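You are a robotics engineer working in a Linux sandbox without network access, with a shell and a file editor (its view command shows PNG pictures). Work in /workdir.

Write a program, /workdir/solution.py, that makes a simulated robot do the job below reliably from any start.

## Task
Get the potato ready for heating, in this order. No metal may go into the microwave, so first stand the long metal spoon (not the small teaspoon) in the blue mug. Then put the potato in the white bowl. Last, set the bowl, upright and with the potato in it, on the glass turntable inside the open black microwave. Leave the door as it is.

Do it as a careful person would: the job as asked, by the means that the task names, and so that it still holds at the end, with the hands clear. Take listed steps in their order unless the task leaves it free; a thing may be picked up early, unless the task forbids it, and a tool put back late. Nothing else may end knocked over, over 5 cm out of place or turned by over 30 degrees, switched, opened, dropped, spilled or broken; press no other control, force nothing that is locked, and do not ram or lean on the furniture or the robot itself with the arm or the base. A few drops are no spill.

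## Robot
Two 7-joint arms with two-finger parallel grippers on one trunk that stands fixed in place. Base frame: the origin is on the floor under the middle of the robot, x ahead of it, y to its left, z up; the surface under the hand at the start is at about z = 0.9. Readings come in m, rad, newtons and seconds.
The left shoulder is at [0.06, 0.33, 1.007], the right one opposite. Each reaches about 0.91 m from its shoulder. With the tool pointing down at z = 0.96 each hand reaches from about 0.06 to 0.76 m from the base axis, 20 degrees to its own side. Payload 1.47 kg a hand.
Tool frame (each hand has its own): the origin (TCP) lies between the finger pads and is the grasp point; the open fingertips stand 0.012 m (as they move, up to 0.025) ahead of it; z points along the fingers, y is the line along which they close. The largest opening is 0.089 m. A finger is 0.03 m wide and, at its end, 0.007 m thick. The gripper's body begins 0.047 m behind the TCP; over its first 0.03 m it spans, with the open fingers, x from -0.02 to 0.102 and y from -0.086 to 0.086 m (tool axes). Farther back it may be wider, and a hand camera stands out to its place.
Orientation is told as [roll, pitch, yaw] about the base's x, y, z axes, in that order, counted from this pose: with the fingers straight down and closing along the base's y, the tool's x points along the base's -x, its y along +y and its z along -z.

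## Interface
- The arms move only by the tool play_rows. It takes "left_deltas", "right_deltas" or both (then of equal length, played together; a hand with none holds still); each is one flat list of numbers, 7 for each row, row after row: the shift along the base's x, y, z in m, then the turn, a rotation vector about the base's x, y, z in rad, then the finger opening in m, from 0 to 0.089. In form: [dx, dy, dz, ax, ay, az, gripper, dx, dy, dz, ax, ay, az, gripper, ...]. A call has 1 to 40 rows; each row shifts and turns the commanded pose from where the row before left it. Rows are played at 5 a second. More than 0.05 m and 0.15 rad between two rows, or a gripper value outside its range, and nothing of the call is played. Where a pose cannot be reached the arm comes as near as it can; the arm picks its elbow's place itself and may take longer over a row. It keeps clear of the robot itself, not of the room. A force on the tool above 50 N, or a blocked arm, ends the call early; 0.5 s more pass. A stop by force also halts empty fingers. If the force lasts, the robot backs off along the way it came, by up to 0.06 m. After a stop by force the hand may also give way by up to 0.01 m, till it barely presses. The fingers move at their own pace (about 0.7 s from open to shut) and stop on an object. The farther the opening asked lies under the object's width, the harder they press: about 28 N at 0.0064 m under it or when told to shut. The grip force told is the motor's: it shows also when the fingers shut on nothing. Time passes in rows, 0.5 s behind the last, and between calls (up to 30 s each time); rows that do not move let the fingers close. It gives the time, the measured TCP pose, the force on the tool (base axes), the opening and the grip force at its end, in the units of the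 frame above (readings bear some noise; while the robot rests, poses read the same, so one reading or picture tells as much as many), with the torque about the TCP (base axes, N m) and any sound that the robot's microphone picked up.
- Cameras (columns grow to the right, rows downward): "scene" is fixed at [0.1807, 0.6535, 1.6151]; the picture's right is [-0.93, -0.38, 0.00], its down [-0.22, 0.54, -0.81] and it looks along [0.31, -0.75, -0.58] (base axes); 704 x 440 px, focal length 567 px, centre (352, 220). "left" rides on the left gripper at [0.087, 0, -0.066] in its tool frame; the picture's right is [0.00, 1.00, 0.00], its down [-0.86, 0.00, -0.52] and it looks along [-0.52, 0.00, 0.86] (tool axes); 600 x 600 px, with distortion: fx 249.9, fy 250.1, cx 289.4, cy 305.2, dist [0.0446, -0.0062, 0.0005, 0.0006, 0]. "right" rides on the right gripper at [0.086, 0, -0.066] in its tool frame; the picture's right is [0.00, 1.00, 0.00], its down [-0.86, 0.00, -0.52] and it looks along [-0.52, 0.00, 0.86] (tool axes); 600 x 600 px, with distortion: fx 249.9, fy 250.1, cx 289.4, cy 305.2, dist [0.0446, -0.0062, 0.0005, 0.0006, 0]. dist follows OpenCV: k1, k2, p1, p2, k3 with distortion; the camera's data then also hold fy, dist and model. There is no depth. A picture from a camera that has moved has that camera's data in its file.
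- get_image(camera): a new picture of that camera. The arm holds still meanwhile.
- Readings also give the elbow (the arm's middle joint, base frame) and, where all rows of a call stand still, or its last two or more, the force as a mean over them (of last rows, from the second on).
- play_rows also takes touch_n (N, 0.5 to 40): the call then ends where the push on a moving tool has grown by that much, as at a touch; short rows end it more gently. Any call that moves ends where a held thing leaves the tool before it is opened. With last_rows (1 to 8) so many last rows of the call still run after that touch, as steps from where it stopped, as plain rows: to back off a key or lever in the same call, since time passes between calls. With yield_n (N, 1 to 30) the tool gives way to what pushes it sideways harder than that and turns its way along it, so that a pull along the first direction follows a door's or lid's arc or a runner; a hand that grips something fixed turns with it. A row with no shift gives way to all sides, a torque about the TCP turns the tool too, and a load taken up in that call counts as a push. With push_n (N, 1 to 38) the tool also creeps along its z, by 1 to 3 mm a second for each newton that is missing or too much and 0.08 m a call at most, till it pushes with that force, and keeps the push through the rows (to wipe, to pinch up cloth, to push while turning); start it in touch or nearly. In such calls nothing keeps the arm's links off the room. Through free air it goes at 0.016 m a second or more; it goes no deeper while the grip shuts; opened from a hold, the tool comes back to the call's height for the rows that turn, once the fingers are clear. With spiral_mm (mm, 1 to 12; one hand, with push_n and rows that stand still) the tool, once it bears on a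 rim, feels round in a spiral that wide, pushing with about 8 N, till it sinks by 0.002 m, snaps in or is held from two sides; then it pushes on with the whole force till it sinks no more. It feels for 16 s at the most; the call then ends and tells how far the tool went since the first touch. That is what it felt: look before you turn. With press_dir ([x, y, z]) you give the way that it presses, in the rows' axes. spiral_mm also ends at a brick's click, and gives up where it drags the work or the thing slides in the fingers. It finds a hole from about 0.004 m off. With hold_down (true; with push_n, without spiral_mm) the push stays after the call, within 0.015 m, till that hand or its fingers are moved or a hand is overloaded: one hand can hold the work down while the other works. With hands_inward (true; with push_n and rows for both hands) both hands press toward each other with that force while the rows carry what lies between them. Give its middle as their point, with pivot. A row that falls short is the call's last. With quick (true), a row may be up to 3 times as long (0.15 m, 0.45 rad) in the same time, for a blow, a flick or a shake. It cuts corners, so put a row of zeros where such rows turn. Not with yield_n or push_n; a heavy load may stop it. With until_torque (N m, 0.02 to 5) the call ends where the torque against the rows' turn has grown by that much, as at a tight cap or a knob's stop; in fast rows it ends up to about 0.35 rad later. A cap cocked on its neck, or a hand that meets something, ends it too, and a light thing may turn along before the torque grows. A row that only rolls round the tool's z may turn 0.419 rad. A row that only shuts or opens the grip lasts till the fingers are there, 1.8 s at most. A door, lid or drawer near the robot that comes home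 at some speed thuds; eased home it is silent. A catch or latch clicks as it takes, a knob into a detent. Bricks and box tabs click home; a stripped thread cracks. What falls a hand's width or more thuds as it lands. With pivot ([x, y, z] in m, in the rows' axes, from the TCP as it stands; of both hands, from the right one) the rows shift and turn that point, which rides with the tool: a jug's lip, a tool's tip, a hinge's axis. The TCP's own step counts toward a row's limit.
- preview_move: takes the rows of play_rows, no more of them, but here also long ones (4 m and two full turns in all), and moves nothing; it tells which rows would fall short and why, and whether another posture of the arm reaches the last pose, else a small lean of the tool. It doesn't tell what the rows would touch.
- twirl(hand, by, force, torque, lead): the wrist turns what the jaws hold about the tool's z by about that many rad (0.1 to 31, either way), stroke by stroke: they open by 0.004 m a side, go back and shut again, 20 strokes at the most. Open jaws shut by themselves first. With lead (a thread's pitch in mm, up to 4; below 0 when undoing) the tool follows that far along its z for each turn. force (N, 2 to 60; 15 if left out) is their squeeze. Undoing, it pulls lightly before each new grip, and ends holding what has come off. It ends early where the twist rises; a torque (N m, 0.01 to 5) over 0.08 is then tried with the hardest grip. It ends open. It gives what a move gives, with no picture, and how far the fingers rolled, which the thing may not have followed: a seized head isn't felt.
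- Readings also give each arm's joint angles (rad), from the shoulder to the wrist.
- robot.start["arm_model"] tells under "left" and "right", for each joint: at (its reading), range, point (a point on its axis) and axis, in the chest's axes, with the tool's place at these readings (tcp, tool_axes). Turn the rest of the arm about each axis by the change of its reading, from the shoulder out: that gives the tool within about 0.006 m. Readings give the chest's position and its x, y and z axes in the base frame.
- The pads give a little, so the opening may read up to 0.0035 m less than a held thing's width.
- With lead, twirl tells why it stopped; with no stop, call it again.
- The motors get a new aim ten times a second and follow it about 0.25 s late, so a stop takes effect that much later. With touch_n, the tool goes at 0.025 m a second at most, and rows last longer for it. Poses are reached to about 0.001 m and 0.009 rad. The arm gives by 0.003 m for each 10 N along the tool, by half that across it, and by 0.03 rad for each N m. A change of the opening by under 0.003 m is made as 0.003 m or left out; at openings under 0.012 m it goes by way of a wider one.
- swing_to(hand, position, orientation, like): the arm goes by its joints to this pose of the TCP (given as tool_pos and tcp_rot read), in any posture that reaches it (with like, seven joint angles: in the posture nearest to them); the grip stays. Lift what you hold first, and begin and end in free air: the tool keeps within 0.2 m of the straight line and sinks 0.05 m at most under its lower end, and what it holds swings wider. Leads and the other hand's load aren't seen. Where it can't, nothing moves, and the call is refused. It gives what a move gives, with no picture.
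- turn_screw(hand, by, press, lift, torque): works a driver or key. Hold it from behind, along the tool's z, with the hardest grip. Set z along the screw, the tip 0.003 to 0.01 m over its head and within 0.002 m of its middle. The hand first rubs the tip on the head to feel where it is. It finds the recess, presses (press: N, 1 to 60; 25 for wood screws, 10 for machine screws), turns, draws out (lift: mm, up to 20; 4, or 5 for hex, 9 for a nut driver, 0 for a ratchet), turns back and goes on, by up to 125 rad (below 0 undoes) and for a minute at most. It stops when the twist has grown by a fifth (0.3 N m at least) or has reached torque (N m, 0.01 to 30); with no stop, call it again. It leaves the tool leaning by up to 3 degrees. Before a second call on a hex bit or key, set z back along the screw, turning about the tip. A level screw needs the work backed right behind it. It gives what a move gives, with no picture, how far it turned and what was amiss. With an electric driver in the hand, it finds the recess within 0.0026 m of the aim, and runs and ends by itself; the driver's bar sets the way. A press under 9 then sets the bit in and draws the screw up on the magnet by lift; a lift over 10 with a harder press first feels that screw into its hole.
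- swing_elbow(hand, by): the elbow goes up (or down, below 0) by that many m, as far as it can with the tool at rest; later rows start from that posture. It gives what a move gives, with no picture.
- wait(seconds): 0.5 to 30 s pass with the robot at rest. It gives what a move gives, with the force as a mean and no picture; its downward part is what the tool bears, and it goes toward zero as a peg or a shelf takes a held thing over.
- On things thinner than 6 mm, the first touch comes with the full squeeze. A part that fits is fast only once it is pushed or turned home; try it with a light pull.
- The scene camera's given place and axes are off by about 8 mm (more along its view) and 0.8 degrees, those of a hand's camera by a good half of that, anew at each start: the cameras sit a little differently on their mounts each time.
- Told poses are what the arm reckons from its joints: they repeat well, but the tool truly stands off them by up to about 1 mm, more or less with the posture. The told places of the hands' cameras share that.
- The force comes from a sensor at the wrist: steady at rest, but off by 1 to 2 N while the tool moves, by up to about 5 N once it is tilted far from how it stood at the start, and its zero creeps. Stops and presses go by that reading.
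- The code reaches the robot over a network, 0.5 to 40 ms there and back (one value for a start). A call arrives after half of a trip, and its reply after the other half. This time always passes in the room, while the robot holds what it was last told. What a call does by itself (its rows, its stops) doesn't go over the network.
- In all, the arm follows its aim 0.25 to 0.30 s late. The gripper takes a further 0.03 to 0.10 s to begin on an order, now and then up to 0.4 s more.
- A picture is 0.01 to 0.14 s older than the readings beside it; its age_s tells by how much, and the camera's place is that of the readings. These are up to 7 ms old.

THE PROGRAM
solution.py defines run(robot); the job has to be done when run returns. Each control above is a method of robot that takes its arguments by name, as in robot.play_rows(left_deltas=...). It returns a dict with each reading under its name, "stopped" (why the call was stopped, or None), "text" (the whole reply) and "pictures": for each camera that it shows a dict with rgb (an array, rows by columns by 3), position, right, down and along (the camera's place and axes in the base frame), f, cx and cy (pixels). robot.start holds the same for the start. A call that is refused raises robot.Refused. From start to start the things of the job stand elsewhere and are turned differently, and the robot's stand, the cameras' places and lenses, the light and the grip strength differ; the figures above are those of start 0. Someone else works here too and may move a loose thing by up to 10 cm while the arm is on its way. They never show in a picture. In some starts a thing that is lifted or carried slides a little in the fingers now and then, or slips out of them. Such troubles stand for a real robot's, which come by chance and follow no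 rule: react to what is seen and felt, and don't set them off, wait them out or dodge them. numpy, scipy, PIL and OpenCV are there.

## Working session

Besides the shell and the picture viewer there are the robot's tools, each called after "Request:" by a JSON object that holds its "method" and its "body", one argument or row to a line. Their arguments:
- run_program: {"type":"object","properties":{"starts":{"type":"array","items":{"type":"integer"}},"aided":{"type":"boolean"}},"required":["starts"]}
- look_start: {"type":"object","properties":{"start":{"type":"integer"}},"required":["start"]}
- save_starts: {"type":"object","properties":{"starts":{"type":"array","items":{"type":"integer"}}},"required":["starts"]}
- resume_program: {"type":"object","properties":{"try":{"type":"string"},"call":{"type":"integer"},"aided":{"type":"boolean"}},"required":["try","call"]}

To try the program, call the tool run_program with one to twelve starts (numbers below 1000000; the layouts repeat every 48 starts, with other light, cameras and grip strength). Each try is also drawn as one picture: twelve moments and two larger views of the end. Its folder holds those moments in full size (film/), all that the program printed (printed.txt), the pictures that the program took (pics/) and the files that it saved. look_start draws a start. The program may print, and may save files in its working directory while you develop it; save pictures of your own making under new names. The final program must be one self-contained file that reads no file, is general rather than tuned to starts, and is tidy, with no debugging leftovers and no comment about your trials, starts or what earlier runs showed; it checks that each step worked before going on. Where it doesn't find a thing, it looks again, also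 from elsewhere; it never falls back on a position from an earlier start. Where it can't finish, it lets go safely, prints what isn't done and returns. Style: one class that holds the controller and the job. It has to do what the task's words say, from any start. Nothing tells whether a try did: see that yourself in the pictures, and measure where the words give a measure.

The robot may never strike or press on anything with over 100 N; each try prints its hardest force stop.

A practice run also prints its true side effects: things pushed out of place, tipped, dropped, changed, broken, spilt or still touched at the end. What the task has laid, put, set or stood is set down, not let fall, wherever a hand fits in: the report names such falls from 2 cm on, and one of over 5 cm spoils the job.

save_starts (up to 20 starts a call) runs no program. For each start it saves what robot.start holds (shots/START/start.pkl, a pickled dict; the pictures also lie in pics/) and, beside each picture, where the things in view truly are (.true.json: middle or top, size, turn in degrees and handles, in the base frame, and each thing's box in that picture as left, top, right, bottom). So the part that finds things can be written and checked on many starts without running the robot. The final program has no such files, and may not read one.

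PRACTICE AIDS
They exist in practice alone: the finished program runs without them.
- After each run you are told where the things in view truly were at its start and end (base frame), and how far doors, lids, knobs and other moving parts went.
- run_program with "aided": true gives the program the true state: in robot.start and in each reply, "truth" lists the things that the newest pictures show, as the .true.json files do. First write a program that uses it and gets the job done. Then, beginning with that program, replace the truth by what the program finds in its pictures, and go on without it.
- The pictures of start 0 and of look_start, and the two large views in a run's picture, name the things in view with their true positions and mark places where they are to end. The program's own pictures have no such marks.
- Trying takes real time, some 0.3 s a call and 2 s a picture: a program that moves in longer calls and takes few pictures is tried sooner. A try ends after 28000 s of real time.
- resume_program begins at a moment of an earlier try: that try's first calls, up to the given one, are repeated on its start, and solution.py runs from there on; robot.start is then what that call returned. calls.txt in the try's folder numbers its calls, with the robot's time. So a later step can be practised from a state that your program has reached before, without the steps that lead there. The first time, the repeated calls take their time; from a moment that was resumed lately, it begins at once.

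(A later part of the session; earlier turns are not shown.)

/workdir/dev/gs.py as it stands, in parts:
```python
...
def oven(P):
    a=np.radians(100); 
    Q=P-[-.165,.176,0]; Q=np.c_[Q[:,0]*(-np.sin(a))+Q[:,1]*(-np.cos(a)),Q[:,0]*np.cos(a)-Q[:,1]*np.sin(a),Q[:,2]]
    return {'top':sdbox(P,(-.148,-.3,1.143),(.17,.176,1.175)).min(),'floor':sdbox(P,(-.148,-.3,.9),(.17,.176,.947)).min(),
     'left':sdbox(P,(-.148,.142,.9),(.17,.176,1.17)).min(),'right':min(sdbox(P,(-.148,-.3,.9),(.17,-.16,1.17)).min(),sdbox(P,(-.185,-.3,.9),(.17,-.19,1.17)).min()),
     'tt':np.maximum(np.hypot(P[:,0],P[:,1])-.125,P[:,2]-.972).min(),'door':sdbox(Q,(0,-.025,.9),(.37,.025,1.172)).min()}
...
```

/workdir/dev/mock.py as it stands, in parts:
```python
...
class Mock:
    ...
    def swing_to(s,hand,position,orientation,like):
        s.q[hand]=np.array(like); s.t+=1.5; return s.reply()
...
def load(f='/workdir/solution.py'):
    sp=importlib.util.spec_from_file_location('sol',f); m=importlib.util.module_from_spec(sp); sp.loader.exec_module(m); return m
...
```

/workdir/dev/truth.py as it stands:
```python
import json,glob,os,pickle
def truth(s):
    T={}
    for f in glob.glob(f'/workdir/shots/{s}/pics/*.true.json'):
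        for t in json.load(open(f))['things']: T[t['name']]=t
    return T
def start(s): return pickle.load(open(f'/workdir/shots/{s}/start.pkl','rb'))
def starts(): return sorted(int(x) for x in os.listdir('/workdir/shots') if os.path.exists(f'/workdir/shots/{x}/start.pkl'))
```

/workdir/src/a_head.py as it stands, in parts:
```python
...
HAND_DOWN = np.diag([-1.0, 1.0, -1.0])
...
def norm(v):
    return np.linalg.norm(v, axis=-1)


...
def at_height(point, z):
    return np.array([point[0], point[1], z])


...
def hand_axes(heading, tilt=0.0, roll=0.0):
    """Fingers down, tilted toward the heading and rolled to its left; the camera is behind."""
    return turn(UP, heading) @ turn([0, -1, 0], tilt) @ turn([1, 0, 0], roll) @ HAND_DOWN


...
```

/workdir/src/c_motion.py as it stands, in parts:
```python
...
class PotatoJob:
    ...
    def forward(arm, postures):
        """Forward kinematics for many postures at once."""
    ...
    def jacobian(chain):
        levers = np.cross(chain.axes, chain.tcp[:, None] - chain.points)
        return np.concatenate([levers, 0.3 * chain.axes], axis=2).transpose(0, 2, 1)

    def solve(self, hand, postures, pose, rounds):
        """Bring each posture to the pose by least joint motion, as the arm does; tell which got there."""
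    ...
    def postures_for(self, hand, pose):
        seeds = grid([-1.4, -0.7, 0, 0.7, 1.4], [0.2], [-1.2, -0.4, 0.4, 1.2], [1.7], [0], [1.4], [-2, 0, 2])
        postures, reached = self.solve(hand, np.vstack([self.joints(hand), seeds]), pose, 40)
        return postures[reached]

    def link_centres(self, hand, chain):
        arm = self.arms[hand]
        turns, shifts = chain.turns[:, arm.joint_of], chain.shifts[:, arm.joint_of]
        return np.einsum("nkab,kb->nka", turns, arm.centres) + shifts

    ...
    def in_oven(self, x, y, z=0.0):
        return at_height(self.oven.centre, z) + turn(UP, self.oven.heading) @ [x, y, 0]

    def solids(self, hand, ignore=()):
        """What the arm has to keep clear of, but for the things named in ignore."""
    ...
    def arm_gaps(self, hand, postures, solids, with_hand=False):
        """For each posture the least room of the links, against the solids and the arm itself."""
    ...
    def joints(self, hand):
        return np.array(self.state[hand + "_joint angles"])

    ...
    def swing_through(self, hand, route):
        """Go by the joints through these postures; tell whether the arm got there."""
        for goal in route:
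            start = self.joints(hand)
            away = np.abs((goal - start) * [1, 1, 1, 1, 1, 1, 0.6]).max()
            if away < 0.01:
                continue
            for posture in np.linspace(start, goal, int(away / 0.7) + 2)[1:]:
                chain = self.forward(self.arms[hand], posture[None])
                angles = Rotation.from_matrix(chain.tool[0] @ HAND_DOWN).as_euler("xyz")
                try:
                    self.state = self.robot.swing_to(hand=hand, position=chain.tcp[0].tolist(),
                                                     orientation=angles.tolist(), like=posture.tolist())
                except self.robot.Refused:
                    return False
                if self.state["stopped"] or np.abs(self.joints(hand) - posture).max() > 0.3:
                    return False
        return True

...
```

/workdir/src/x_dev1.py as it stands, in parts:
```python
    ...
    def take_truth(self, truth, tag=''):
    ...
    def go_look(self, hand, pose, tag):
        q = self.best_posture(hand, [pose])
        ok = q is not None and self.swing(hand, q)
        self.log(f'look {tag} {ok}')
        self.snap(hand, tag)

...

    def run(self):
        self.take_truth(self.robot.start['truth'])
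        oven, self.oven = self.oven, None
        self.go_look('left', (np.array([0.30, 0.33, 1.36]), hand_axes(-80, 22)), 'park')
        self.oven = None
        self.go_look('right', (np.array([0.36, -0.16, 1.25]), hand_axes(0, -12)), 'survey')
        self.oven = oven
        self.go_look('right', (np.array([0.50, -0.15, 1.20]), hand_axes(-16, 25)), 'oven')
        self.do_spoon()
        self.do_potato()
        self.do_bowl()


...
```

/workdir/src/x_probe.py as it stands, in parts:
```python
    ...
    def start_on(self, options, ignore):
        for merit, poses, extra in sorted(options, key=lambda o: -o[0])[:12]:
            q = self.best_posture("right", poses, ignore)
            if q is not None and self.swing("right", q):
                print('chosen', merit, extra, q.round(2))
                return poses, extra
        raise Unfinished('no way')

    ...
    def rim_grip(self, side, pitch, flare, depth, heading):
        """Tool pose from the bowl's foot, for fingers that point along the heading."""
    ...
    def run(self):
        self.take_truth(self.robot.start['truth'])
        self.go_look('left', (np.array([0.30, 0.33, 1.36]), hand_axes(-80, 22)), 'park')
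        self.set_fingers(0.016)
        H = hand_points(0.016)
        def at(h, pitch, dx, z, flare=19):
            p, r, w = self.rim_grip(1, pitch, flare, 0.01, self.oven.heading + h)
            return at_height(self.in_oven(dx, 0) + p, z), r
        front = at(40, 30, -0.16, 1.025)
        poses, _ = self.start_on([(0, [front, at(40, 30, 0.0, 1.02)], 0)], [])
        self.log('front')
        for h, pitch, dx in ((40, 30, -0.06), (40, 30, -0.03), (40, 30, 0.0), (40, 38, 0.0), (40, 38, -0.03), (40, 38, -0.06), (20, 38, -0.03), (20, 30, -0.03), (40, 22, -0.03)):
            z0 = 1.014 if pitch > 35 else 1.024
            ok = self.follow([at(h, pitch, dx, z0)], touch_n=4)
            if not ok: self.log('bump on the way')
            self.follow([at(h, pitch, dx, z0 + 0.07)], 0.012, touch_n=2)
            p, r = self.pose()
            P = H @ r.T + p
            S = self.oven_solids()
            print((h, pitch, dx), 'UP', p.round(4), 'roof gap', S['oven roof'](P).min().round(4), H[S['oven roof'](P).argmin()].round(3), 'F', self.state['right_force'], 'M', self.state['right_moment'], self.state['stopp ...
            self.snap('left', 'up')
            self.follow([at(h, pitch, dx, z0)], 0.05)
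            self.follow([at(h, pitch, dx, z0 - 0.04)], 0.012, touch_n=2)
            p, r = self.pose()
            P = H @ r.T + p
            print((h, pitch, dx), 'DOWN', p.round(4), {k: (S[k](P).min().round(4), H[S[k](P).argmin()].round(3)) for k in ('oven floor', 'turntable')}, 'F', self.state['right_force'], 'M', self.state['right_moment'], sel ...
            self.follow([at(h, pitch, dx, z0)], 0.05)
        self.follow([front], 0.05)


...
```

```bash
cd /workdir/dev; cat > t1.py <<'EOF'
from mock import *
m=load()
for n in (0,1,2,4,5):
  J=m.PotatoJob(Mock(n)); J.take_truth=lambda T,J=J:None
  T=truth(n)['microwave cavity']; J.oven=m.Record(centre=np.array(T['top'] if 'top' in T else T['centre']),heading=-16)
  print(n,J.oven.centre)
  for side in (1,-1):
    for h in (0,10,20,30,40,50):
      def at(h, pitch, dx, z, flare=19):
            p, r, w = J.rim_grip(side, pitch, flare, 0.01, J.oven.heading + side*h)
            return m.at_height(J.in_oven(dx, 0) + p, z), r
      out=[]
      for dx in (-0.16,-0.04,0):
        pose=at(h,28,dx,1.025); Q=J.postures_for('right',pose)
        S={k:v for k,v in J.solids('right').items() if k!='other arm'}
        if len(Q):
            g=J.arm_gaps('right',Q,S); b=Q[g.argmax()]
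            C=J.link_centres('right',J.forward(J.arms['right'],b[None]))[0]
            lim=min(S,key=lambda k:(S[k](C)-J.arms['right'].radii).min())
            out.append('%d %.3f %s'%(len(Q),g.max(),lim))
        else: out.append('none')
      print('  ',side,h,out)
EOF
python3 t1.py
```

```text
0 [ 0.873 -0.23   0.965]
   1 0 ['39 0.050 door', '33 0.028 oven roof', '33 0.008 oven roof']
   1 10 ['47 0.050 door', '37 0.034 oven roof', '37 0.013 oven roof']
   1 20 ['51 0.050 door', '52 0.038 oven roof', '47 0.014 oven roof']
   1 30 ['47 0.050 panel', '55 0.037 oven roof', '53 0.014 oven roof']
   1 40 ['46 0.050 panel', '50 0.033 oven roof', '49 0.010 oven roof']
   1 50 ['52 0.050 counter', '46 0.026 oven roof', '36 0.002 oven roof']
   -1 0 ['46 0.050 wall', '47 0.028 oven roof', '47 0.008 oven roof']
   -1 10 ['40 0.050 counter', '40 0.034 oven roof', '37 0.013 oven roof']
   -1 20 ['39 0.050 counter', '37 0.038 oven roof', '37 0.014 oven roof']
   -1 30 ['42 0.050 door', '40 0.037 oven roof', '40 0.014 oven roof']
   -1 40 ['41 0.050 door', '41 0.031 door', '41 0.010 oven roof']
   -1 50 ['44 0.012 door', '44 -0.010 door', 'none']
1 [ 0.923 -0.23   0.965]
   1 0 ['33 0.050 door', '33 0.027 oven roof', 'none']
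   1 10 ['45 0.050 door', '33 0.034 oven roof', '33 0.012 oven roof']
   1 20 ['50 0.050 post', '48 0.038 oven roof', '46 0.014 oven roof']
   1 30 ['54 0.050 counter', '50 0.037 oven roof', '49 0.014 oven roof']
   1 40 ['52 0.050 counter', '44 0.033 oven roof', '45 0.009 oven roof']
   1 50 ['47 0.050 counter', '36 0.026 oven roof', '36 0.002 oven roof']
   -1 0 ['43 0.050 counter', '40 0.027 oven roof', '34 0.008 oven roof']
   -1 10 ['41 0.050 counter', '37 0.034 oven roof', '37 0.012 oven roof']
   -1 20 ['39 0.050 counter', '37 0.038 oven roof', '37 0.014 oven roof']
   -1 30 ['40 0.050 door', '40 0.037 oven roof', '40 0.014 oven roof']
   -1 40 ['41 0.050 door', '40 0.031 door', 'none']
   -1 50 ['44 0.012 door', 'none', 'none']
2 [ 0.923 -0.18   0.965]
   1 0 ['33 0.050 door', '33 0.027 oven roof', 'none']
   1 10 ['39 0.050 door', '33 0.034 oven roof', '33 0.012 oven roof']
   1 20 ['48 0.050 post', '43 0.037 oven roof', '42 0.014 oven roof']
   1 30 ['54 0.050 counter', '50 0.037 oven roof', '49 0.014 oven roof']
   1 40 ['54 0.050 wall', '47 0.033 oven roof', '48 0.009 oven roof']
   1 50 ['47 0.050 wall', '39 0.026 oven roof', '36 0.002 oven roof']
   -1 0 ['42 0.050 wall', '33 0.027 oven roof', '33 0.008 oven roof']
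   -1 10 ['40 0.050 wall', '37 0.034 oven roof', '37 0.012 oven roof']
   -1 20 ['39 0.050 counter', '37 0.037 oven roof', '37 0.014 oven roof']
   -1 30 ['40 0.050 door', '40 0.037 oven roof', '40 0.014 oven roof']
   -1 40 ['40 0.050 door', 'none', 'none']
   -1 50 ['43 0.012 door', 'none', 'none']
4 [ 0.873 -0.23   0.965]
   1 0 ['39 0.050 door', '33 0.027 oven roof', '33 0.008 oven roof']
   1 10 ['47 0.050 door', '37 0.034 oven roof', '37 0.012 oven roof']
   1 20 ['51 0.050 door', '52 0.038 oven roof', '47 0.014 oven roof']
   1 30 ['48 0.050 panel', '55 0.037 oven roof', '53 0.014 oven roof']
   1 40 ['46 0.050 panel', '50 0.033 oven roof', '48 0.009 oven roof']
   1 50 ['52 0.050 counter', '46 0.026 oven roof', '36 0.002 oven roof']
   -1 0 ['46 0.050 wall', '47 0.027 oven roof', '47 0.008 oven roof']
   -1 10 ['40 0.050 counter', '40 0.034 oven roof', '37 0.012 oven roof']
   -1 20 ['39 0.050 counter', '37 0.038 oven roof', '37 0.014 oven roof']
   -1 30 ['42 0.050 door', '40 0.037 oven roof', '40 0.014 oven roof']
   -1 40 ['41 0.050 door', '41 0.031 door', '41 0.009 oven roof']
   -1 50 ['44 0.012 door', '44 -0.010 door', 'none']
5 [ 0.923 -0.18   0.965]
   1 0 ['33 0.050 door', '33 0.027 oven roof', 'none']
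   1 10 ['39 0.050 door', '33 0.034 oven roof', '33 0.012 oven roof']
   1 20 ['48 0.050 wall', '43 0.038 oven roof', '41 0.014 oven roof']
   1 30 ['54 0.050 panel', '51 0.037 oven roof', '49 0.014 oven roof']
   1 40 ['53 0.050 wall', '47 0.033 oven roof', '48 0.009 oven roof']
   1 50 ['47 0.050 wall', '39 0.026 oven roof', '36 0.002 oven roof']
   -1 0 ['42 0.050 wall', '33 0.027 oven roof', '33 0.008 oven roof']
   -1 10 ['40 0.050 wall', '37 0.034 oven roof', '37 0.012 oven roof']
   -1 20 ['39 0.050 wall', '37 0.038 oven roof', '37 0.014 oven roof']
   -1 30 ['40 0.050 door', '40 0.037 oven roof', '40 0.014 oven roof']
   -1 40 ['40 0.050 door', 'none', 'none']
   -1 50 ['43 0.012 door', 'none', 'none']
```

```bash
cd /workdir/src; python3 - <<'EOF'
s=open('x_probe.py').read()
s=s.replace("front = at(40, 30, -0.16, 1.025)","front = at(30, 30, -0.16, 1.025)").replace("at(40, 30, 0.0, 1.02)], 0)","at(30, 30, -0.03, 1.02)], 0)")
s=s.replace("((40, 30, -0.06), (40, 30, -0.03), (40, 30, 0.0), (40, 38, 0.0), (40, 38, -0.03), (40, 38, -0.06), (20, 38, -0.03), (20, 30, -0.03), (40, 22, -0.03))","((30, 30, -0.07), (30, 30, -0.03), (30, 30, 0.0), (30, 38, -0.02), (30, 38, -0.04), (30, 38, -0.06), (20, 38, -0.03), (40, 38, -0.03), (30, 24, -0.03))")
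open('x_probe.py','w').write(s)
EOF
cat a_head.py c_motion.py x_probe.py > ../solution.py; cd ../dev; python3 mock.py 0 | cut -c1-200 | head -12
```

```text
      truth  spoon ([0.475, -0.014, 0.959], -81.0, 33) [0.9, 1.018]
      truth  mug ([0.269, 0.11, 0.947], 8.0, 0) [0.9, 0.995]
      truth  potato ([0.332, -0.047, 0.926], -166.0, 0) [0.9, 0.953]
      truth  cereal bowl ([0.48, -0.07, 0.934], -90.0, 0) [0.9, 0.968]
   6.0 look park True: stop=None p=[0.3528, -0.1702, 1.2686] F=[0, 0, 0] M=[0, 0, 0] o=0.089 g=0 q=[1.093, -0.288, -0.418, 1.398, -0.128, 2.005, -2.505] ['']
chosen 0 0 [ 0.92  0.34 -0.57  1.73  2.66 -0.07  0.7 ]
  15.6 front: stop=None p=[0.686, -0.124, 1.025] F=[0, 0, 0] M=[0, 0, 0] o=0.016 g=0 q=[0.92, 0.338, -0.566, 1.727, 2.659, -0.072, 0.703] ['']
(30, 30, -0.07) UP [ 0.7725 -0.1488  1.094 ] roof gap -0.0021 [-0.023 -0.032 -0.064] F [0, 0, 0] M [0, 0, 0] False
(30, 30, -0.07) DOWN [ 0.7726 -0.1488  0.9841] {'oven floor': (np.float64(0.0112), array([0.016, 0.008, 0.025])), 'turntable': (np.float64(-0.0128), array([ 0.016, -0.015,  0.025]))} F [0, 0, 0] M [0,
(30, 30, -0.03) UP [ 0.811  -0.1599  1.0939] roof gap -0.0381 [-0.056 -0.016 -0.08 ] F [0, 0, 0] M [0, 0, 0] False
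(30, 30, -0.03) DOWN [ 0.8111 -0.1598  0.984 ] {'oven floor': (np.float64(0.0093), array([ 0.099, -0.014, -0.059])), 'turntable': (np.float64(-0.0129), array([0.016, 0.008, 0.025]))} F [0, 0, 0] M [0,
MOCK: out of reachTraceback (most recent call last):
  File "/workdir/dev/mock.py", line 31, in <module>
    t=time.time(); m.run(Mock(int(n))); print('cpu',time.time()-t)
                   ~~~~~^^^^^^^^^^^^^^
  File "/workdir/solution.py", line 677, in run
    PotatoJob(robot).run()
    ~~~~~~~~~~~~~~~~~~~~^^
  File "/workdir/solution.py", line 668, in run
    self.follow([at(h, pitch, dx, z0 - 0.04)], 0.012, touch_n=2)
    ~~~~~~~~~~~^^^^^^^^^^^^^^^^^^^^^^^^^^^^^^^^^^^^^^^^^^^^^^^^^
  File "/workdir/solution.py", line 473, in follow
    return all(self.play(rows[first:first + 40], **options) for first in range(0, len(rows), 40))
  File "/workdir/solution.py", line 473, in <genexpr>
    return all(self.play(rows[first:first + 40], **options) for first in range(0, len(rows), 40))
               ~~~~~~~~~^^^^^^^^^^^^^^^^^^^^^^^^^^^^^^^^^^^
  File "/workdir/solution.py", line 466, in play
    self.state = self.robot.play_rows(right_deltas=np.ravel(rows).tolist(), **options)
                 ~~~~~~~~~~~~~~~~~~~~^^^^^^^^^^^^^^^^^^^^^^^^^^^^^^^^^^^^^^^^^^^^^^^^^
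  File "/workdir/dev/mock.py", line 20, in play_rows
    if not ok: print('MOCK: out of reach')
               ~~~~~^^^^^^^^^^^^^^^^^^^^^^
BrokenPipeError: [Errno 32] Broken pipe
```

Request:
{"method": "run_program", "body": {
  "starts": [0],
  "aided": true
}}

```text
start 0: the program crashed; ended at 15 s after 8 calls; force stops 0; side effects: none; picture: runs/007_start0/film.png
truly, at the start (base frame, m): spoon middle [0.475, -0.014, 0.959], turned -81.0 degrees; mug middle [0.269, 0.11, 0.947], turned 8.0 degrees; potato middle [0.332, -0.047, 0.926], turned -166.0 degrees; cereal bowl middle [0.48, -0.07, 0.934], turned -90.0 degrees; microwave cavity top [0.873, -0.23, 0.965], turned -106.0 degrees; microwave door middle [0.611, 0.062, 1.042], turned to 100.0 degrees (shut 0.0, open 100.0); thaw by time key middle [0.652, -0.394, 1.101], slid to -0.0 (shut 0.0, open 0.001); bun top middle [0.601, 0.35, 0.95]; beef patty middle [0.601, 0.347, 0.928]; bun base middle [0.599, 0.35, 0.914]
truly, at the end (base frame, m): spoon middle [0.475, -0.014, 0.959], turned -81.0 degrees; mug middle [0.269, 0.11, 0.947], turned 8.0 degrees; potato middle [0.332, -0.047, 0.926], turned -166.0 degrees; cereal bowl middle [0.48, -0.07, 0.934], turned -90.0 degrees; microwave door middle [0.611, 0.062, 1.042], turned to 100.0 degrees (shut 0.0, open 100.0); phone charger middle [0.816, -0.038, 1.186], turned -16.0 degrees
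truly, parts that move: microwave door turns from 0 (shut) to 100 (open) degrees: 100 at the start, 100 to 100 on the way, 100 at the end; thaw by time key slides from 0 (shut) to 1 (open) mm: -0 at the start, -0 to -0 on the way, -0 at the end; thaw by weight key slides from 0 (shut) to 1 (open) mm: -0 at the start, -0 to -0 on the way, -0 at the end; cook power key slides from 0 (shut) to 1 (open) mm: -0 at the start, -0 to -0 on the way, -0 at the end
      truth  spoon ([0.475, -0.014, 0.959], -81.0, 33) [0.9, 1.018]
      truth  mug ([0.269, 0.11, 0.947], 8.0, 0) [0.9, 0.995]
      truth  potato ([0.332, -0.047, 0.926], -166.0, 0) [0.9, 0.953]
      truth  cereal bowl ([0.48, -0.07, 0.934], -90.0, 0) [0.9, 0.968]
   7.7 look park True: stop=None p=[0.3527, -0.1702, 1.2686] F=[0.2, 0.4, 0.2] M=[-0.06, 0.03, 0.0] o=0.0887 g=0.0 q=[1.093, -0.288, -0.417, 1.398, -0.127, 2.005, -2.505] []
Traceback (most recent call last):
  File "solution.py", line 677, in run
    PotatoJob(robot).run()
    ~~~~~~~~~~~~~~~~~~~~^^
  File "solution.py", line 655, in run
    poses, _ = self.start_on([(0, [front, at(30, 30, -0.03, 1.02)], 0)], [])
               ~~~~~~~~~~~~~^^^^^^^^^^^^^^^^^^^^^^^^^^^^^^^^^^^^^^^^^^^^^^^^
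  File "solution.py", line 533, in start_on
    raise Unfinished('no way')
<run_path>.Unfinished: no way
```

```bash
cd /workdir/runs/007_start0; cut -c1-420 calls.txt; ls
```

```text
1 2.0 s swing_to
2 3.9 s swing_to
3 5.8 s swing_to
4 7.7 s swing_to
5 7.7 s get_image
6 9.5 s play_rows
7 10.9 s swing_to
8 14.7 s swing_to
calls.txt
film
film.png
p01_park_left.pkl
pics
printed.txt
solution.py
```

```bash
cd /workdir/src; python3 - <<'EOF'
s=open('c_motion.py').read()
s=s.replace("""                if self.state["stopped"] or np.abs(self.joints(hand) - posture).max() > 0.3:
""","""                print("SWING", self.state["time"], self.state["stopped"], posture.round(2), (self.joints(hand) - posture).round(2))  # DEV
                if self.state["stopped"] or np.abs(self.joints(hand) - posture).max() > 0.3:
""")
s=s.replace("""                except self.robot.Refused:
                    return False""","""                except self.robot.Refused as why:
                    print("REFUSED", why)  # DEV
                    return False""")
open('c_motion.py','w').write(s)
s=open('x_probe.py').read()
s=s.replace("poses, _ = self.start_on([(0, [front, at(30, 30, -0.03, 1.02)], 0)], [])","poses, _ = self.start_on([(0, [front, at(30, 30, -0.03, 1.02)], 0)] * 3, [])")
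open('x_probe.py','w').write(s)
EOF
cat a_head.py c_motion.py x_probe.py > ../solution.py
```

```text
(no output)
```

Request:
{"method": "run_program", "body": {
  "starts": [0],
  "aided": true
}}

```text
start 0: the program ran to its end; ended at 128 s after 70 calls; force stops 0; side effects: none; picture: runs/008_start0/film.png
truly, at the start (base frame, m): spoon middle [0.475, -0.014, 0.959], turned -81.0 degrees; mug middle [0.269, 0.11, 0.947], turned 8.0 degrees; potato middle [0.332, -0.047, 0.926], turned -166.0 degrees; cereal bowl middle [0.48, -0.07, 0.934], turned -90.0 degrees; microwave cavity top [0.873, -0.23, 0.965], turned -106.0 degrees; microwave door middle [0.611, 0.062, 1.042], turned to 100.0 degrees (shut 0.0, open 100.0); thaw by time key middle [0.652, -0.394, 1.101], slid to -0.0 (shut 0.0, open 0.001); bun top middle [0.601, 0.35, 0.95]; beef patty middle [0.601, 0.347, 0.928]; bun base middle [0.599, 0.35, 0.914]
truly, at the end (base frame, m): spoon middle [0.475, -0.014, 0.959], turned -81.0 degrees; mug middle [0.269, 0.11, 0.947], turned 8.0 degrees; potato middle [0.332, -0.047, 0.926], turned -166.0 degrees; cereal bowl middle [0.48, -0.07, 0.934], turned -90.0 degrees; microwave cavity top [0.873, -0.23, 0.965], turned -106.0 degrees; microwave door middle [0.611, 0.062, 1.042], turned to 100.0 degrees (shut 0.0, open 100.0); phone charger middle [0.816, -0.038, 1.186], turned -16.0 degrees; glass turntable dish middle [0.873, -0.23, 0.964], turned -106.0 degrees; turntable carrier middle [0.873, -0.23, 0.954], turned to 0.2 degrees (shut 0.0, open 360.0); tissue pack middle [0.828, -0.202, 1.185], turned -105.0 degrees; wallet middle [0.878, -0.115, 1.178], turned -105.0 degrees; wallet flap middle [0.878, -0.115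, 1.186], turned to -0.0 degrees (shut 0.0, open 175.0); microwave middle [0.855, -0.273, 1.037], turned -106.0 degrees; wrapped oat bar middle [0.825, -0.287, 1.182], turned -106.0 degrees; relish sachet middle [0.791, -0.329, 1.18]; sheet of kitchen paper middle [0.81, 0.165, 0.9], its own corners [[0.705, 0.265, 0.9], [0.705, 0.065, 0.9], [0.915, 0.065, 0.9], [0.915, 0.265, 0.9]], 100% lying open
truly, parts that move: microwave door turns from 0 (shut) to 100 (open) degrees: 100 at the start, 100 to 100 on the way, 100 at the end; thaw by time key slides from 0 (shut) to 1 (open) mm: -0 at the start, -0 to -0 on the way, -0 at the end; thaw by weight key slides from 0 (shut) to 1 (open) mm: -0 at the start, -0 to -0 on the way, -0 at the end; cook power key slides from 0 (shut) to 1 (open) mm: -0 at the start, -0 to -0 on the way, -0 at the end; wallet flap turns from 0 (shut) to 175 (open) degrees: -0 at the start, -0 to -0 on the way, -0 at the end; burger carton lid turns from 0 (shut) to 150 (open) degrees: -0 at the start, -0 to -0 on the way, -0 at the end; turntable carrier turns from 0 (shut) to 360 (open) degrees: -0 at the start, -0.6 to 0.2 on the way, 0.2 at the end; weight down key slides from 0 (shut) to 1 (open) mm: -0 at the start, -0 to -0 on the way, -0 at the end
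.84   -0.1679  1.0445] roof gap -0.0086 [-0.056  0.016 -0.122] F [0.5, 0.2, -0.4] M [-0.02, -0.01, -0.05] True
(30, 30, 0.0) DOWN [ 0.8388 -0.168   1.0023] {'oven floor': (np.float64(-0.004), array([ 0.105, -0.014, -0.069])), 'turntable': (np.float64(0.0053), array([0.016, 0.015, 0.025]))} F [0.4, 0.1, 1.1] M [-0.07, 0.11, -0.02] True
(30, 38, -0.02) UP [ 0.8167 -0.1638  1.0356] roof gap -0.0089 [-0.056  0.016 -0.122] F [0.6, -0.1, -0.6] M [0.0, 0.01, 0.0] True
(30, 38, -0.02) DOWN [ 0.8166 -0.1643  0.9922] {'oven floor': (np.float64(0.0085), array([ 0.099, -0.014, -0.059])), 'turntable': (np.float64(-0.0064), array([0.016, 0.015, 0.025]))} F [0.1, 0.4, 0.6] M [-0.03, -0.01, -0.05] True
(30, 38, -0.04) UP [ 0.7982 -0.1589  1.0355] roof gap -0.0064 [-0.056 -0.016 -0.122] F [0.5, 0.1, 0.1] M [-0.02, 0.05, -0.02] True
(30, 38, -0.04) DOWN [ 0.7979 -0.1593  0.9923] {'oven floor': (np.float64(0.0176), array([0.016, 0.015, 0.025])), 'turntable': (np.float64(-0.0064), array([0.016, 0.015, 0.025]))} F [-0.1, 0.4, 0.7] M [-0.02, -0.02, -0.04] True
(30, 38, -0.06) UP [ 0.7786 -0.1538  1.0477] roof gap -0.005 [-0.056 -0.016 -0.094] F [-0.1, 0.4, -0.6] M [-0.03, -0.09, -0.05] True
(30, 38, -0.06) DOWN [ 0.7785 -0.1536  0.9992] {'oven floor': (np.float64(0.0246), array([0.016, 0.015, 0.025])), 'turntable': (np.float64(0.0006), array([0.016, 0.008, 0.025]))} F [-0.1, -0.1, 0.7] M [0.02, -0.01, 0.0] True
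(20, 38, -0.03) UP [ 0.8193 -0.1563  1.0351] roof gap -0.0087 [-0.056  0.    -0.122] F [0.2, -0.1, -1.0] M [0.01, -0.09, -0.01] True
(20, 38, -0.03) DOWN [ 0.8181 -0.1562  0.9924] {'oven floor': (np.float64(0.0178), array([ 0.016, -0.015,  0.025])), 'turntable': (np.float64(-0.0062), array([ 0.016, -0.015,  0.025]))} F [0.5, 0.2, 0.7] M [-0.02, 0.02, -0.03] True
(40, 38, -0.03) UP [ 0.7978 -0.1687  1.0351] roof gap -0.0086 [-0.056 -0.016 -0.122] F [0.2, 0.2, -1.3] M [0.02, -0.09, -0.02] True
(40, 38, -0.03) DOWN [ 0.7975 -0.1698  0.9923] {'oven floor': (np.float64(0.0128), array([ 0.099, -0.014, -0.059])), 'turntable': (np.float64(-0.0063), array([ 0.016, -0.015,  0.025]))} F [0.8, 0.0, 0.8] M [-0.02, 0.01, 0.02] True
(30, 24, -0.03) UP [ 0.8134 -0.1583  1.0535] roof gap -0.0031 [-0.056 -0.016 -0.108] F [0.2, -0.1, -0.9] M [0.04, -0.09, -0.01] True
(30, 24, -0.03) DOWN [ 0.8131 -0.1591  0.9888] {'oven floor': (np.float64(0.0022), array([ 0.099, -0.014, -0.059])), 'turntable': (np.float64(-0.0067), array([0.016, 0.015, 0.025]))} F [0.3, 0.4, 1.0] M [0.0, 0.0, -0.04] True
```

```bash
cd /workdir/runs/008_start0; cut -c1-260 printed.txt | sed 's/np.float64//g;s/array//g' | head -24
```

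```text
      truth  spoon ([0.475, -0.014, 0.959], -81.0, 33) [0.9, 1.018]
      truth  mug ([0.269, 0.11, 0.947], 8.0, 0) [0.9, 0.995]
      truth  potato ([0.332, -0.047, 0.926], -166.0, 0) [0.9, 0.953]
      truth  cereal bowl ([0.48, -0.07, 0.934], -90.0, 0) [0.9, 0.968]
SWING 2.0 None [ 0.61 -0.23 -0.22  1.41  0.08  1.97 -1.45] [ 0.04 -0.   -0.03 -0.   -0.   -0.    0.01]
SWING 3.9 None [ 0.35 -0.26 -0.2   1.33  0.2   2.08 -0.4 ] [ 0.06 -0.01 -0.04  0.   -0.01 -0.01  0.02]
SWING 5.8 None [ 0.09 -0.28 -0.19  1.24  0.32  2.19  0.65] [ 0.02 -0.   -0.02  0.   -0.   -0.01  0.01]
SWING 7.7 None [-0.17 -0.31 -0.18  1.16  0.44  2.3   1.7 ] [ 0.03 -0.   -0.02  0.   -0.01 -0.    0.01]
   7.7 look park True: stop=None p=[0.3528, -0.1701, 1.2686] F=[0.2, 0.3, -0.1] M=[-0.04, 0.02, 0.0] o=0.0887 g=0.0 q=[1.093, -0.288, -0.417, 1.398, -0.127, 2.005, -2.505] []
SWING 10.9 None [ 1.07 -0.06 -0.51  0.96 -0.04  2.24 -2.61] [-0.01  0.    0.01  0.   -0.    0.    0.  ]
SWING 14.7 None [ 0.94  0.02 -0.42  1.12  0.6   1.62 -1.78] [-2.58 -0.7   1.43 -0.06  1.1   0.59 -0.23]
SWING 16.4 None [-2.22 -0.45  1.18  0.45  2.28  2.33 -1.5 ] [ 0.02  0.01  0.05  0.   -0.08 -0.01 -0.01]
SWING 18.3 None [-2.   -0.43  1.3   0.79  1.88  1.82 -0.47] [-0.01  0.02  0.05 -0.02 -0.03 -0.01  0.  ]
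SWING 20.2 None [-1.8  -0.42  1.36  1.12  1.55  1.33  0.58] [ 0.02  0.03  0.03  0.   -0.04 -0.02 -0.  ]
SWING 22.2 None [-1.58 -0.39  1.47  1.46  1.17  0.82  1.62] [ 0.02  0.01  0.    0.01 -0.02 -0.01  0.01]
SWING 24.1 None [-1.38 -0.39  1.55  1.79  0.83  0.33  2.66] [ 0.   -0.01 -0.01  0.    0.02  0.01 -0.01]
SWING 25.5 None [-1.57 -0.44  1.82  1.83  1.49  0.21  2.04] [ 0.01 -0.02 -0.03 -0.    0.01  0.02  0.01]
SWING 26.9 None [-1.78 -0.48  2.1   1.87  2.13  0.09  1.43] [ 0.04 -0.03 -0.06  0.01 -0.02  0.03  0.04]
chosen 0 0 [-1.78 -0.48  2.1   1.87  2.13  0.09  1.43]
  26.9 front: stop=None p=[0.6859, -0.1247, 1.0256] F=[0.0, 0.2, 0.5] M=[-0.03, 0.03, -0.04] o=0.0163 g=0.0 q=[-1.733, -0.506, 2.047, 1.88, 2.107, 0.119, 1.478] []
(30, 30, -0.07) UP [ 0.7726 -0.1476  1.0957] roof gap -0.0039 [-0.023 -0.032 -0.064] F [0.1, 0.3, -0.2] M [-0.03, -0.04, -0.06] False
(30, 30, -0.07) DOWN [ 0.7732 -0.1493  0.9907] {'oven floor': ((0.0177), ([0.016, 0.015, 0.025])), 'turntable': ((-0.0062), ([ 0.016, -0.008,  0.025]))} F [0.5, 0.1, 0.3] M [-0.01, -0.04, 0.0] True
(30, 30, -0.03) UP [ 0.8113 -0.1592  1.0445] roof gap -0.0067 [-0.056 -0.016 -0.122] F [0.1, 0.4, -0.7] M [-0.02, -0.06, -0.08] True
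(30, 30, -0.03) DOWN [ 0.811  -0.1598  0.9907] {'oven floor': ((0.0096), ([ 0.099, -0.014, -0.059])), 'turntable': ((-0.0062), ([ 0.016, -0.015,  0.025]))} F [0.5, 0.2, 0.8] M [-0.04, 0.01, -0.04] True
```

```bash
cd /workdir/src; python3 - <<'EOF'
s=open('x_dev1.py').read()
i=s.index('    def run(self):')
s=s[:i]+'''    def try_swing(self, posture, note=''):
        hand='right'
        posture=np.array(posture)
        chain = self.forward(self.arms[hand], posture[None])
        angles = Rotation.from_matrix(chain.tool[0] @ HAND_DOWN).as_euler("xyz")
        t=self.state['time']
        try:
            self.state = self.robot.swing_to(hand=hand, position=chain.tcp[0].tolist(), orientation=angles.tolist(), like=posture.tolist())
            print(note, round(self.state['time']-t,1), self.state['stopped'], posture.round(2), (self.joints(hand)-posture).round(2), chain.tcp[0].round(3), self.arm_gaps(hand, posture[None], self.solids(hand), True).round(3), [l for l in self.state['text'].split('\\n') if not l.startswith(('left','right','time','chest'))])
        except self.robot.Refused as why:
            print(note, 'REFUSED', posture.round(2), why)

    def run(self):
        self.take_truth(self.robot.start['truth'])
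        self.go_look('left', (np.array([0.30, 0.33, 1.36]), hand_axes(-80, 22)), 'park')
        a=np.array([1.07,-0.06,-0.51,0.96,-0.04,2.24,-2.61]); b=np.array([0.94,0.02,-0.42,1.12,0.6,1.62,-1.78])
        self.try_swing(a)
        for f in (0.25,0.5,0.75,1.0,1.25): self.try_swing(a+f*(b-a), f)
        self.try_swing(a,'back')
        c=b.copy(); c[1]=-0.15
        self.try_swing(c,'q2 -0.15'); self.try_swing(a,'back')
        self.try_swing(b,'again'); self.try_swing(b,'again2'); self.try_swing(a,'back')
        for pose in ((np.array([0.75,0.0,1.15]),hand_axes(0,30)), (np.array([0.8,-0.25,1.165]),hand_axes(0,60)),(np.array([0.35,-0.3,0.9]),hand_axes(0,0))):
            Q=self.postures_for('right',pose)
            self.try_swing(Q[norm(Q-self.joints('right')).argmin()],'collide')


def run(robot):
    PotatoJob(robot).run()
'''
open('x_probe2.py','w').write(s)
EOF
cat a_head.py c_motion.py x_probe2.py > ../solution.py
```

```text
(no output)
```

Request:
{"method": "run_program", "body": {
  "starts": [0],
  "aided": true
}}

```text
start 0: the program crashed; ended at 28 s after 17 calls; force stops 0; side effects: none; picture: runs/009_start0/film.png
truly, at the start (base frame, m): spoon middle [0.475, -0.014, 0.959], turned -81.0 degrees; mug middle [0.269, 0.11, 0.947], turned 8.0 degrees; potato middle [0.332, -0.047, 0.926], turned -166.0 degrees; cereal bowl middle [0.48, -0.07, 0.934], turned -90.0 degrees; microwave cavity top [0.873, -0.23, 0.965], turned -106.0 degrees; microwave door middle [0.611, 0.062, 1.042], turned to 100.0 degrees (shut 0.0, open 100.0); thaw by time key middle [0.652, -0.394, 1.101], slid to -0.0 (shut 0.0, open 0.001); bun top middle [0.601, 0.35, 0.95]; beef patty middle [0.601, 0.347, 0.928]; bun base middle [0.599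, 0.35, 0.914]
truly, at the end (base frame, m): spoon middle [0.475, -0.014, 0.959], turned -81.0 degrees; mug middle [0.269, 0.11, 0.947], turned 8.0 degrees; potato middle [0.332, -0.047, 0.926], turned -166.0 degrees; cereal bowl middle [0.48, -0.07, 0.934], turned -90.0 degrees; microwave cavity top [0.873, -0.23, 0.965], turned -106.0 degrees; thaw by time key middle [0.652, -0.394, 1.101], slid to -0.0 (shut 0.0, open 0.001); thaw by weight key middle [0.643, -0.424, 1.101], slid to -0.0 (shut 0.0, open 0.001); microwave door middle [0.611, 0.062, 1.042], turned to 100.0 degrees (shut 0.0, open 100.0)
truly, parts that move: microwave door turns from 0 (shut) to 100 (open) degrees: 100 at the start, 100 to 100 on the way, 100 at the end; thaw by time key slides from 0 (shut) to 1 (open) mm: -0 at the start, -0 to -0 on the way, -0 at the end; thaw by weight key slides from 0 (shut) to 1 (open) mm: -0 at the start, -0 to -0 on the way, -0 at the end; cook power key slides from 0 (shut) to 1 (open) mm: -0 at the start, -0 to -0 on the way, -0 at the end
[ 0.02 -0.01 -0.01  0.01 -0.01 -0.01  0.01]
SWING 7.7 None [-0.17 -0.31 -0.18  1.16  0.44  2.3   1.7 ] [ 0.03 -0.   -0.02  0.   -0.01 -0.    0.01]
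   7.7 look park True: stop=None p=[0.3528, -0.1701, 1.2686] F=[0.3, 0.4, -0.4] M=[-0.06, 0.05, 0.0] o=0.0887 g=0.0 q=[1.093, -0.288, -0.417, 1.398, -0.127, 2.005, -2.505] []
 1.2 None [ 1.07 -0.06 -0.51  0.96 -0.04  2.24 -2.61] [-0.01  0.    0.01 -0.01  0.01  0.    0.  ] [ 0.353 -0.169  1.327] [0.05] []
0.25 1.0 None [ 1.04 -0.04 -0.49  1.    0.12  2.08 -2.4 ] [ 0.01  0.   -0.01 -0.01 -0.    0.01  0.  ] [ 0.368 -0.112  1.324] [0.05] []
0.5 1.0 None [ 1.   -0.02 -0.46  1.04  0.28  1.93 -2.19] [ 0.02 -0.   -0.02  0.   -0.   -0.   -0.  ] [ 0.381 -0.058  1.327] [0.05] []
0.75 0.9 None [ 0.97  0.   -0.44  1.08  0.44  1.78 -1.99] [ 0.04  0.   -0.04 -0.01  0.    0.   -0.  ] [ 0.392 -0.009  1.336] [0.05] []
1.0 1.0 None [ 0.94  0.02 -0.42  1.12  0.6   1.62 -1.78] [ 0.06  0.   -0.06 -0.01  0.01  0.    0.  ] [0.406 0.034 1.351] [0.05] []
1.25 0.9 None [ 0.91  0.04 -0.4   1.16  0.76  1.46 -1.57] [ 0.07  0.   -0.08 -0.    0.    0.   -0.  ] [0.423 0.067 1.37 ] [0.05] []
back 1.9 None [ 1.07 -0.06 -0.51  0.96 -0.04  2.24 -2.61] [-0.12 -0.    0.1   0.01  0.02 -0.   -0.01] [ 0.353 -0.169  1.327] [0.05] []
q2 -0.15 1.7 None [ 0.94 -0.15 -0.42  1.12  0.6   1.62 -1.78] [-0.04  0.    0.03 -0.    0.    0.   -0.  ] [ 0.367 -0.019  1.43 ] [0.05] []
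back 1.6 None [ 1.07 -0.06 -0.51  0.96 -0.04  2.24 -2.61] [-0.17  0.    0.15  0.01  0.01 -0.   -0.01] [ 0.353 -0.169  1.327] [0.05] []
again 3.6 None [ 0.94  0.02 -0.42  1.12  0.6   1.62 -1.78] [-2.59 -0.7   1.43 -0.06  1.1   0.59 -0.23] [0.406 0.034 1.351] [0.05] []
again2 3.6 None [ 0.94  0.02 -0.42  1.12  0.6   1.62 -1.78] [-0.24 -0.    0.25  0.   -0.01 -0.01  0.  ] [0.406 0.034 1.351] [0.05] []
back 1.6 None [ 1.07 -0.06 -0.51  0.96 -0.04  2.24 -2.61] [ 0.03 -0.01 -0.02  0.01  0.   -0.01 -0.  ] [ 0.353 -0.169  1.327] [0.05] []
Traceback (most recent call last):
  File "solution.py", line 676, in run
    PotatoJob(robot).run()
    ~~~~~~~~~~~~~~~~~~~~^^
  File "solution.py", line 672, in run
    self.try_swing(Q[norm(Q-self.joints('right')).argmin()],'collide')
                     ~~~~~~~~~~~~~~~~~~~~~~~~~~~~~~~~~~~^^
ValueError: attempt to get argmin of an empty sequence
```

```bash
cd /workdir/src; python3 - <<'EOF'
s=open('x_probe2.py').read()
i=s.index('        a=np.array([1.07')
s=s[:i]+'''        here=self.pose(); q=self.joints('right'); way=None
        for k in range(8):
            for _ in range(3):
                idle = np.linalg.svd(self.jacobian(self.forward(self.arms["right"], q[None]))[0])[2][-1]
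                way = idle * (np.sign(-idle[0]) if way is None else np.sign(idle @ way))
                q = self.solve("right", (q + 0.15 * way)[None], here, 4)[0][0]
            self.try_swing(q,'null')
        rng=np.random.default_rng(1)
        S=self.solids('right')
        for size in (0.3,)*25+(0.6,)*25:
            for _ in range(1000):
                q0=self.joints('right'); d=rng.uniform(-1,1,7); q=q0+size*d/np.abs(d).max()
                c=self.forward(self.arms['right'],q[None])
                lim=self.arms['right'].limits
                if (q>lim[:,0]+.1).all() and (q<lim[:,1]-.1).all() and q[3]>0.7 and c.tool[0][2,2]<-0.3 and c.tcp[0][0]>0.25 and c.tcp[0][2]<1.35 and self.arm_gaps('right',np.linspace(q0,q,8),S,True).min()>0.03: break
            self.try_swing(q,size)
        self.go_look('right', (np.array([0.36, -0.3, 1.1]), hand_axes(0, 0)), 'x')
        for pose in ((np.array([0.35,-0.3,0.915]),hand_axes(0,0)),(np.array([0.35,-0.3,0.907]),hand_axes(0,0))):
            Q=self.postures_for('right',pose)
            self.try_swing(Q[norm(Q-self.joints('right')).argmin()],'collide')


def run(robot):
    PotatoJob(robot).run()
'''
open('x_probe2.py','w').write(s)
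EOF
cat a_head.py c_motion.py x_probe2.py > ../solution.py
```

```text
(no output)
```

Request:
{"method": "run_program", "body": {
  "starts": [0],
  "aided": true
}}

```text
start 0: the program ran to its end; ended at 97 s after 68 calls; force stops 0; side effects: none; picture: runs/010_start0/film.png
truly, at the start (base frame, m): spoon middle [0.475, -0.014, 0.959], turned -81.0 degrees; mug middle [0.269, 0.11, 0.947], turned 8.0 degrees; potato middle [0.332, -0.047, 0.926], turned -166.0 degrees; cereal bowl middle [0.48, -0.07, 0.934], turned -90.0 degrees; microwave cavity top [0.873, -0.23, 0.965], turned -106.0 degrees; microwave door middle [0.611, 0.062, 1.042], turned to 100.0 degrees (shut 0.0, open 100.0); thaw by time key middle [0.652, -0.394, 1.101], slid to -0.0 (shut 0.0, open 0.001); bun top middle [0.601, 0.35, 0.95]; beef patty middle [0.601, 0.347, 0.928]; bun base middle [0.599, 0.35, 0.914]
truly, at the end (base frame, m): spoon middle [0.475, -0.014, 0.959], turned -81.0 degrees; mug middle [0.269, 0.11, 0.947], turned 8.0 degrees; potato middle [0.332, -0.047, 0.926], turned -166.0 degrees; cereal bowl middle [0.48, -0.07, 0.934], turned -90.0 degrees; pasta bag middle [0.564, -0.509, 0.962], turned 180.0 degrees; door release button middle [0.652, -0.408, 0.93], slid to -0.0 (shut 0.0, open 0.007); countdown key middle [0.652, -0.393, 0.997], slid to -0.0 (shut 0.0, open 0.001); time of day key middle [0.644, -0.424, 0.997], slid to -0.0 (shut 0.0, open 0.001); weight down key middle [0.652, -0.393, 1.012], slid to -0.0 (shut 0.0, open 0.001); weight up key middle [0.644, -0.424, 1.012], slid to -0.0 (shut 0.0, open 0.001); cook power key middle [0.648, -0.409, 1.031], slid to -0.0 (shut 0.0, open 0.001); microwave wall switch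 middle [0.566, -0.539, 1.046], turned to 10.0 degrees (shut -10.0, open 10.0); thaw by time key middle [0.652, -0.394, 1.101], slid to -0.0 (shut 0.0, open 0.001); thaw by weight key middle [0.643, -0.424, 1.101], slid to -0.0 (shut 0.0, open 0.001); microwave plug middle [0.654, -0.536, 1.047], turned 180.0 degrees; right cupboard door middle [0.244, -0.235, 0.51], turned to 0.0 degrees (shut 0.0, open 108.0)
truly, parts that move: microwave door turns from 0 (shut) to 100 (open) degrees: 100 at the start, 100 to 100 on the way, 100 at the end; thaw by time key slides from 0 (shut) to 1 (open) mm: -0 at the start, -0 to -0 on the way, -0 at the end; thaw by weight key slides from 0 (shut) to 1 (open) mm: -0 at the start, -0 to -0 on the way, -0 at the end; cook power key slides from 0 (shut) to 1 (open) mm: -0 at the start, -0 to -0 on the way, -0 at the end; microwave wall switch turns from -10 (shut) to 10 (open) degrees: 10 at the start, 10 to 10 on the way, 10 at the end; weight up key slides from 0 (shut) to 1 (open) mm: -0 at the start, -0 to -0 on the way, -0 at the end; weight down key slides from 0 (shut) to 1 (open) mm: -0 at the start, -0 to -0 on the way, -0 at the end; time of day key slides from 0 (shut) to 1 (open) mm: -0 at the start, -0 to -0 on the way, -0 at the end
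[ 1.44 -0.1  -0.66  1.59 -0.16  1.23 -2.74] [-0.06  0.01  0.05 -0.    0.   -0.   -0.  ] [0.473 0.011 1.205] [0.05] []
0.6 1.4 None [ 1.57  0.19 -1.16  1.71 -0.22  1.02 -2.14] [-0.07 -0.03  0.09  0.   -0.04  0.    0.03] [ 0.598 -0.118  1.097] [0.05] []
0.6 1.6 None [ 2.01 -0.44 -1.31  1.91 -0.49  1.15 -2.29] [-0.01  0.02  0.    0.    0.02 -0.01 -0.01] [ 0.512 -0.09   1.057] [0.034] []
0.6 1.4 None [ 1.6  -0.01 -1.23  1.4   0.13  1.03 -2.33] [-0.1   0.    0.09 -0.    0.01  0.    0.  ] [ 0.606 -0.095  1.301] [0.05] []
0.6 2.2 None [ 0.91  0.09 -0.97  1.99  0.17  1.21 -1.99] [-0.04 -0.01  0.05 -0.   -0.01  0.    0.01] [ 0.517 -0.328  0.956] [0.038] []
0.6 2.3 None [ 1.3  -0.41 -0.44  1.86  0.63  0.75 -2.58] [-0.01  0.    0.01 -0.    0.01  0.   -0.  ] [0.373 0.081 1.336] [0.044] []
0.6 2.2 None [ 0.69 -0.02 -0.05  1.61  0.46  1.01 -2.45] [ 0.05 -0.   -0.04  0.   -0.01 -0.    0.01] [0.485 0.077 1.218] [0.048] []
0.6 1.5 None [ 0.32 -0.03 -0.26  1.32  0.12  1.61 -2.23] [ 0.09 -0.01 -0.09  0.01 -0.   -0.01  0.  ] [ 0.541 -0.271  1.253] [0.05] []
0.6 1.5 None [ 0.36  0.07  0.19  1.6  -0.45  1.16 -1.62] [ 0.    0.01 -0.   -0.01  0.    0.01  0.  ] [ 0.594 -0.108  1.147] [0.05] []
0.6 1.5 None [-0.07  0.    0.78  1.77 -0.44  1.13 -1.08] [ 0.53 -0.   -0.52  0.   -0.   -0.    0.  ] [ 0.523 -0.039  1.104] [0.033] []
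0.6 2.1 None [ 0.02 -0.36  0.26  1.36  0.06  1.72 -0.77] [ 0.03  0.   -0.01  0.   -0.01 -0.    0.01] [ 0.4   -0.186  1.345] [0.05] []
0.6 2.2 None [-0.18 -0.28  0.85  1.58 -0.09  2.04 -1.15] [-0.01 -0.    0.   -0.    0.   -0.   -0.  ] [ 0.307 -0.124  1.184] [0.05] []
0.6 1.4 None [ 0.42 -0.33  0.34  1.24 -0.21  2.2  -1.35] [ 0. -0.  0.  0. -0. -0. -0.] [ 0.265 -0.164  1.332] [0.05] []
0.6 1.5 None [-0.15  0.02  0.94  0.9   0.04  2.33 -0.94] [ 0.15 -0.   -0.16 -0.    0.01  0.   -0.  ] [ 0.286 -0.09   1.318] [0.05] []
SWING 93.4 None [ 0.16 -0.29  0.31  1.55 -0.02  1.94 -1.94] [-0.01 -0.01  0.    0.    0.   -0.   -0.01]
SWING 95.2 None [ 0.33 -0.6  -0.16  2.19 -0.09  1.55 -2.94] [ 0.02 -0.   -0.01 -0.   -0.01  0.    0.01]
  95.2 look x True: stop=None p=[0.3602, -0.2996, 1.0999] F=[0.1, 0.5, 0.2] M=[-0.08, 0.02, 0.0] o=0.0887 g=0.0 q=[0.349, -0.6, -0.169, 2.189, -0.096, 1.546, -2.93] []
collide 1.4 None [ 0.33 -0.58 -0.22  2.71 -0.14  1.01 -2.92] [ 0.02 -0.   -0.01 -0.   -0.01  0.    0.01] [ 0.35  -0.3    0.915] [0.003] []
collide 0.8 None [ 0.34 -0.57 -0.24  2.73 -0.15  0.98 -2.91] [ 0.   -0.01  0.   -0.01 -0.    0.02  0.  ] [ 0.35  -0.3    0.907] [-0.005] []
```

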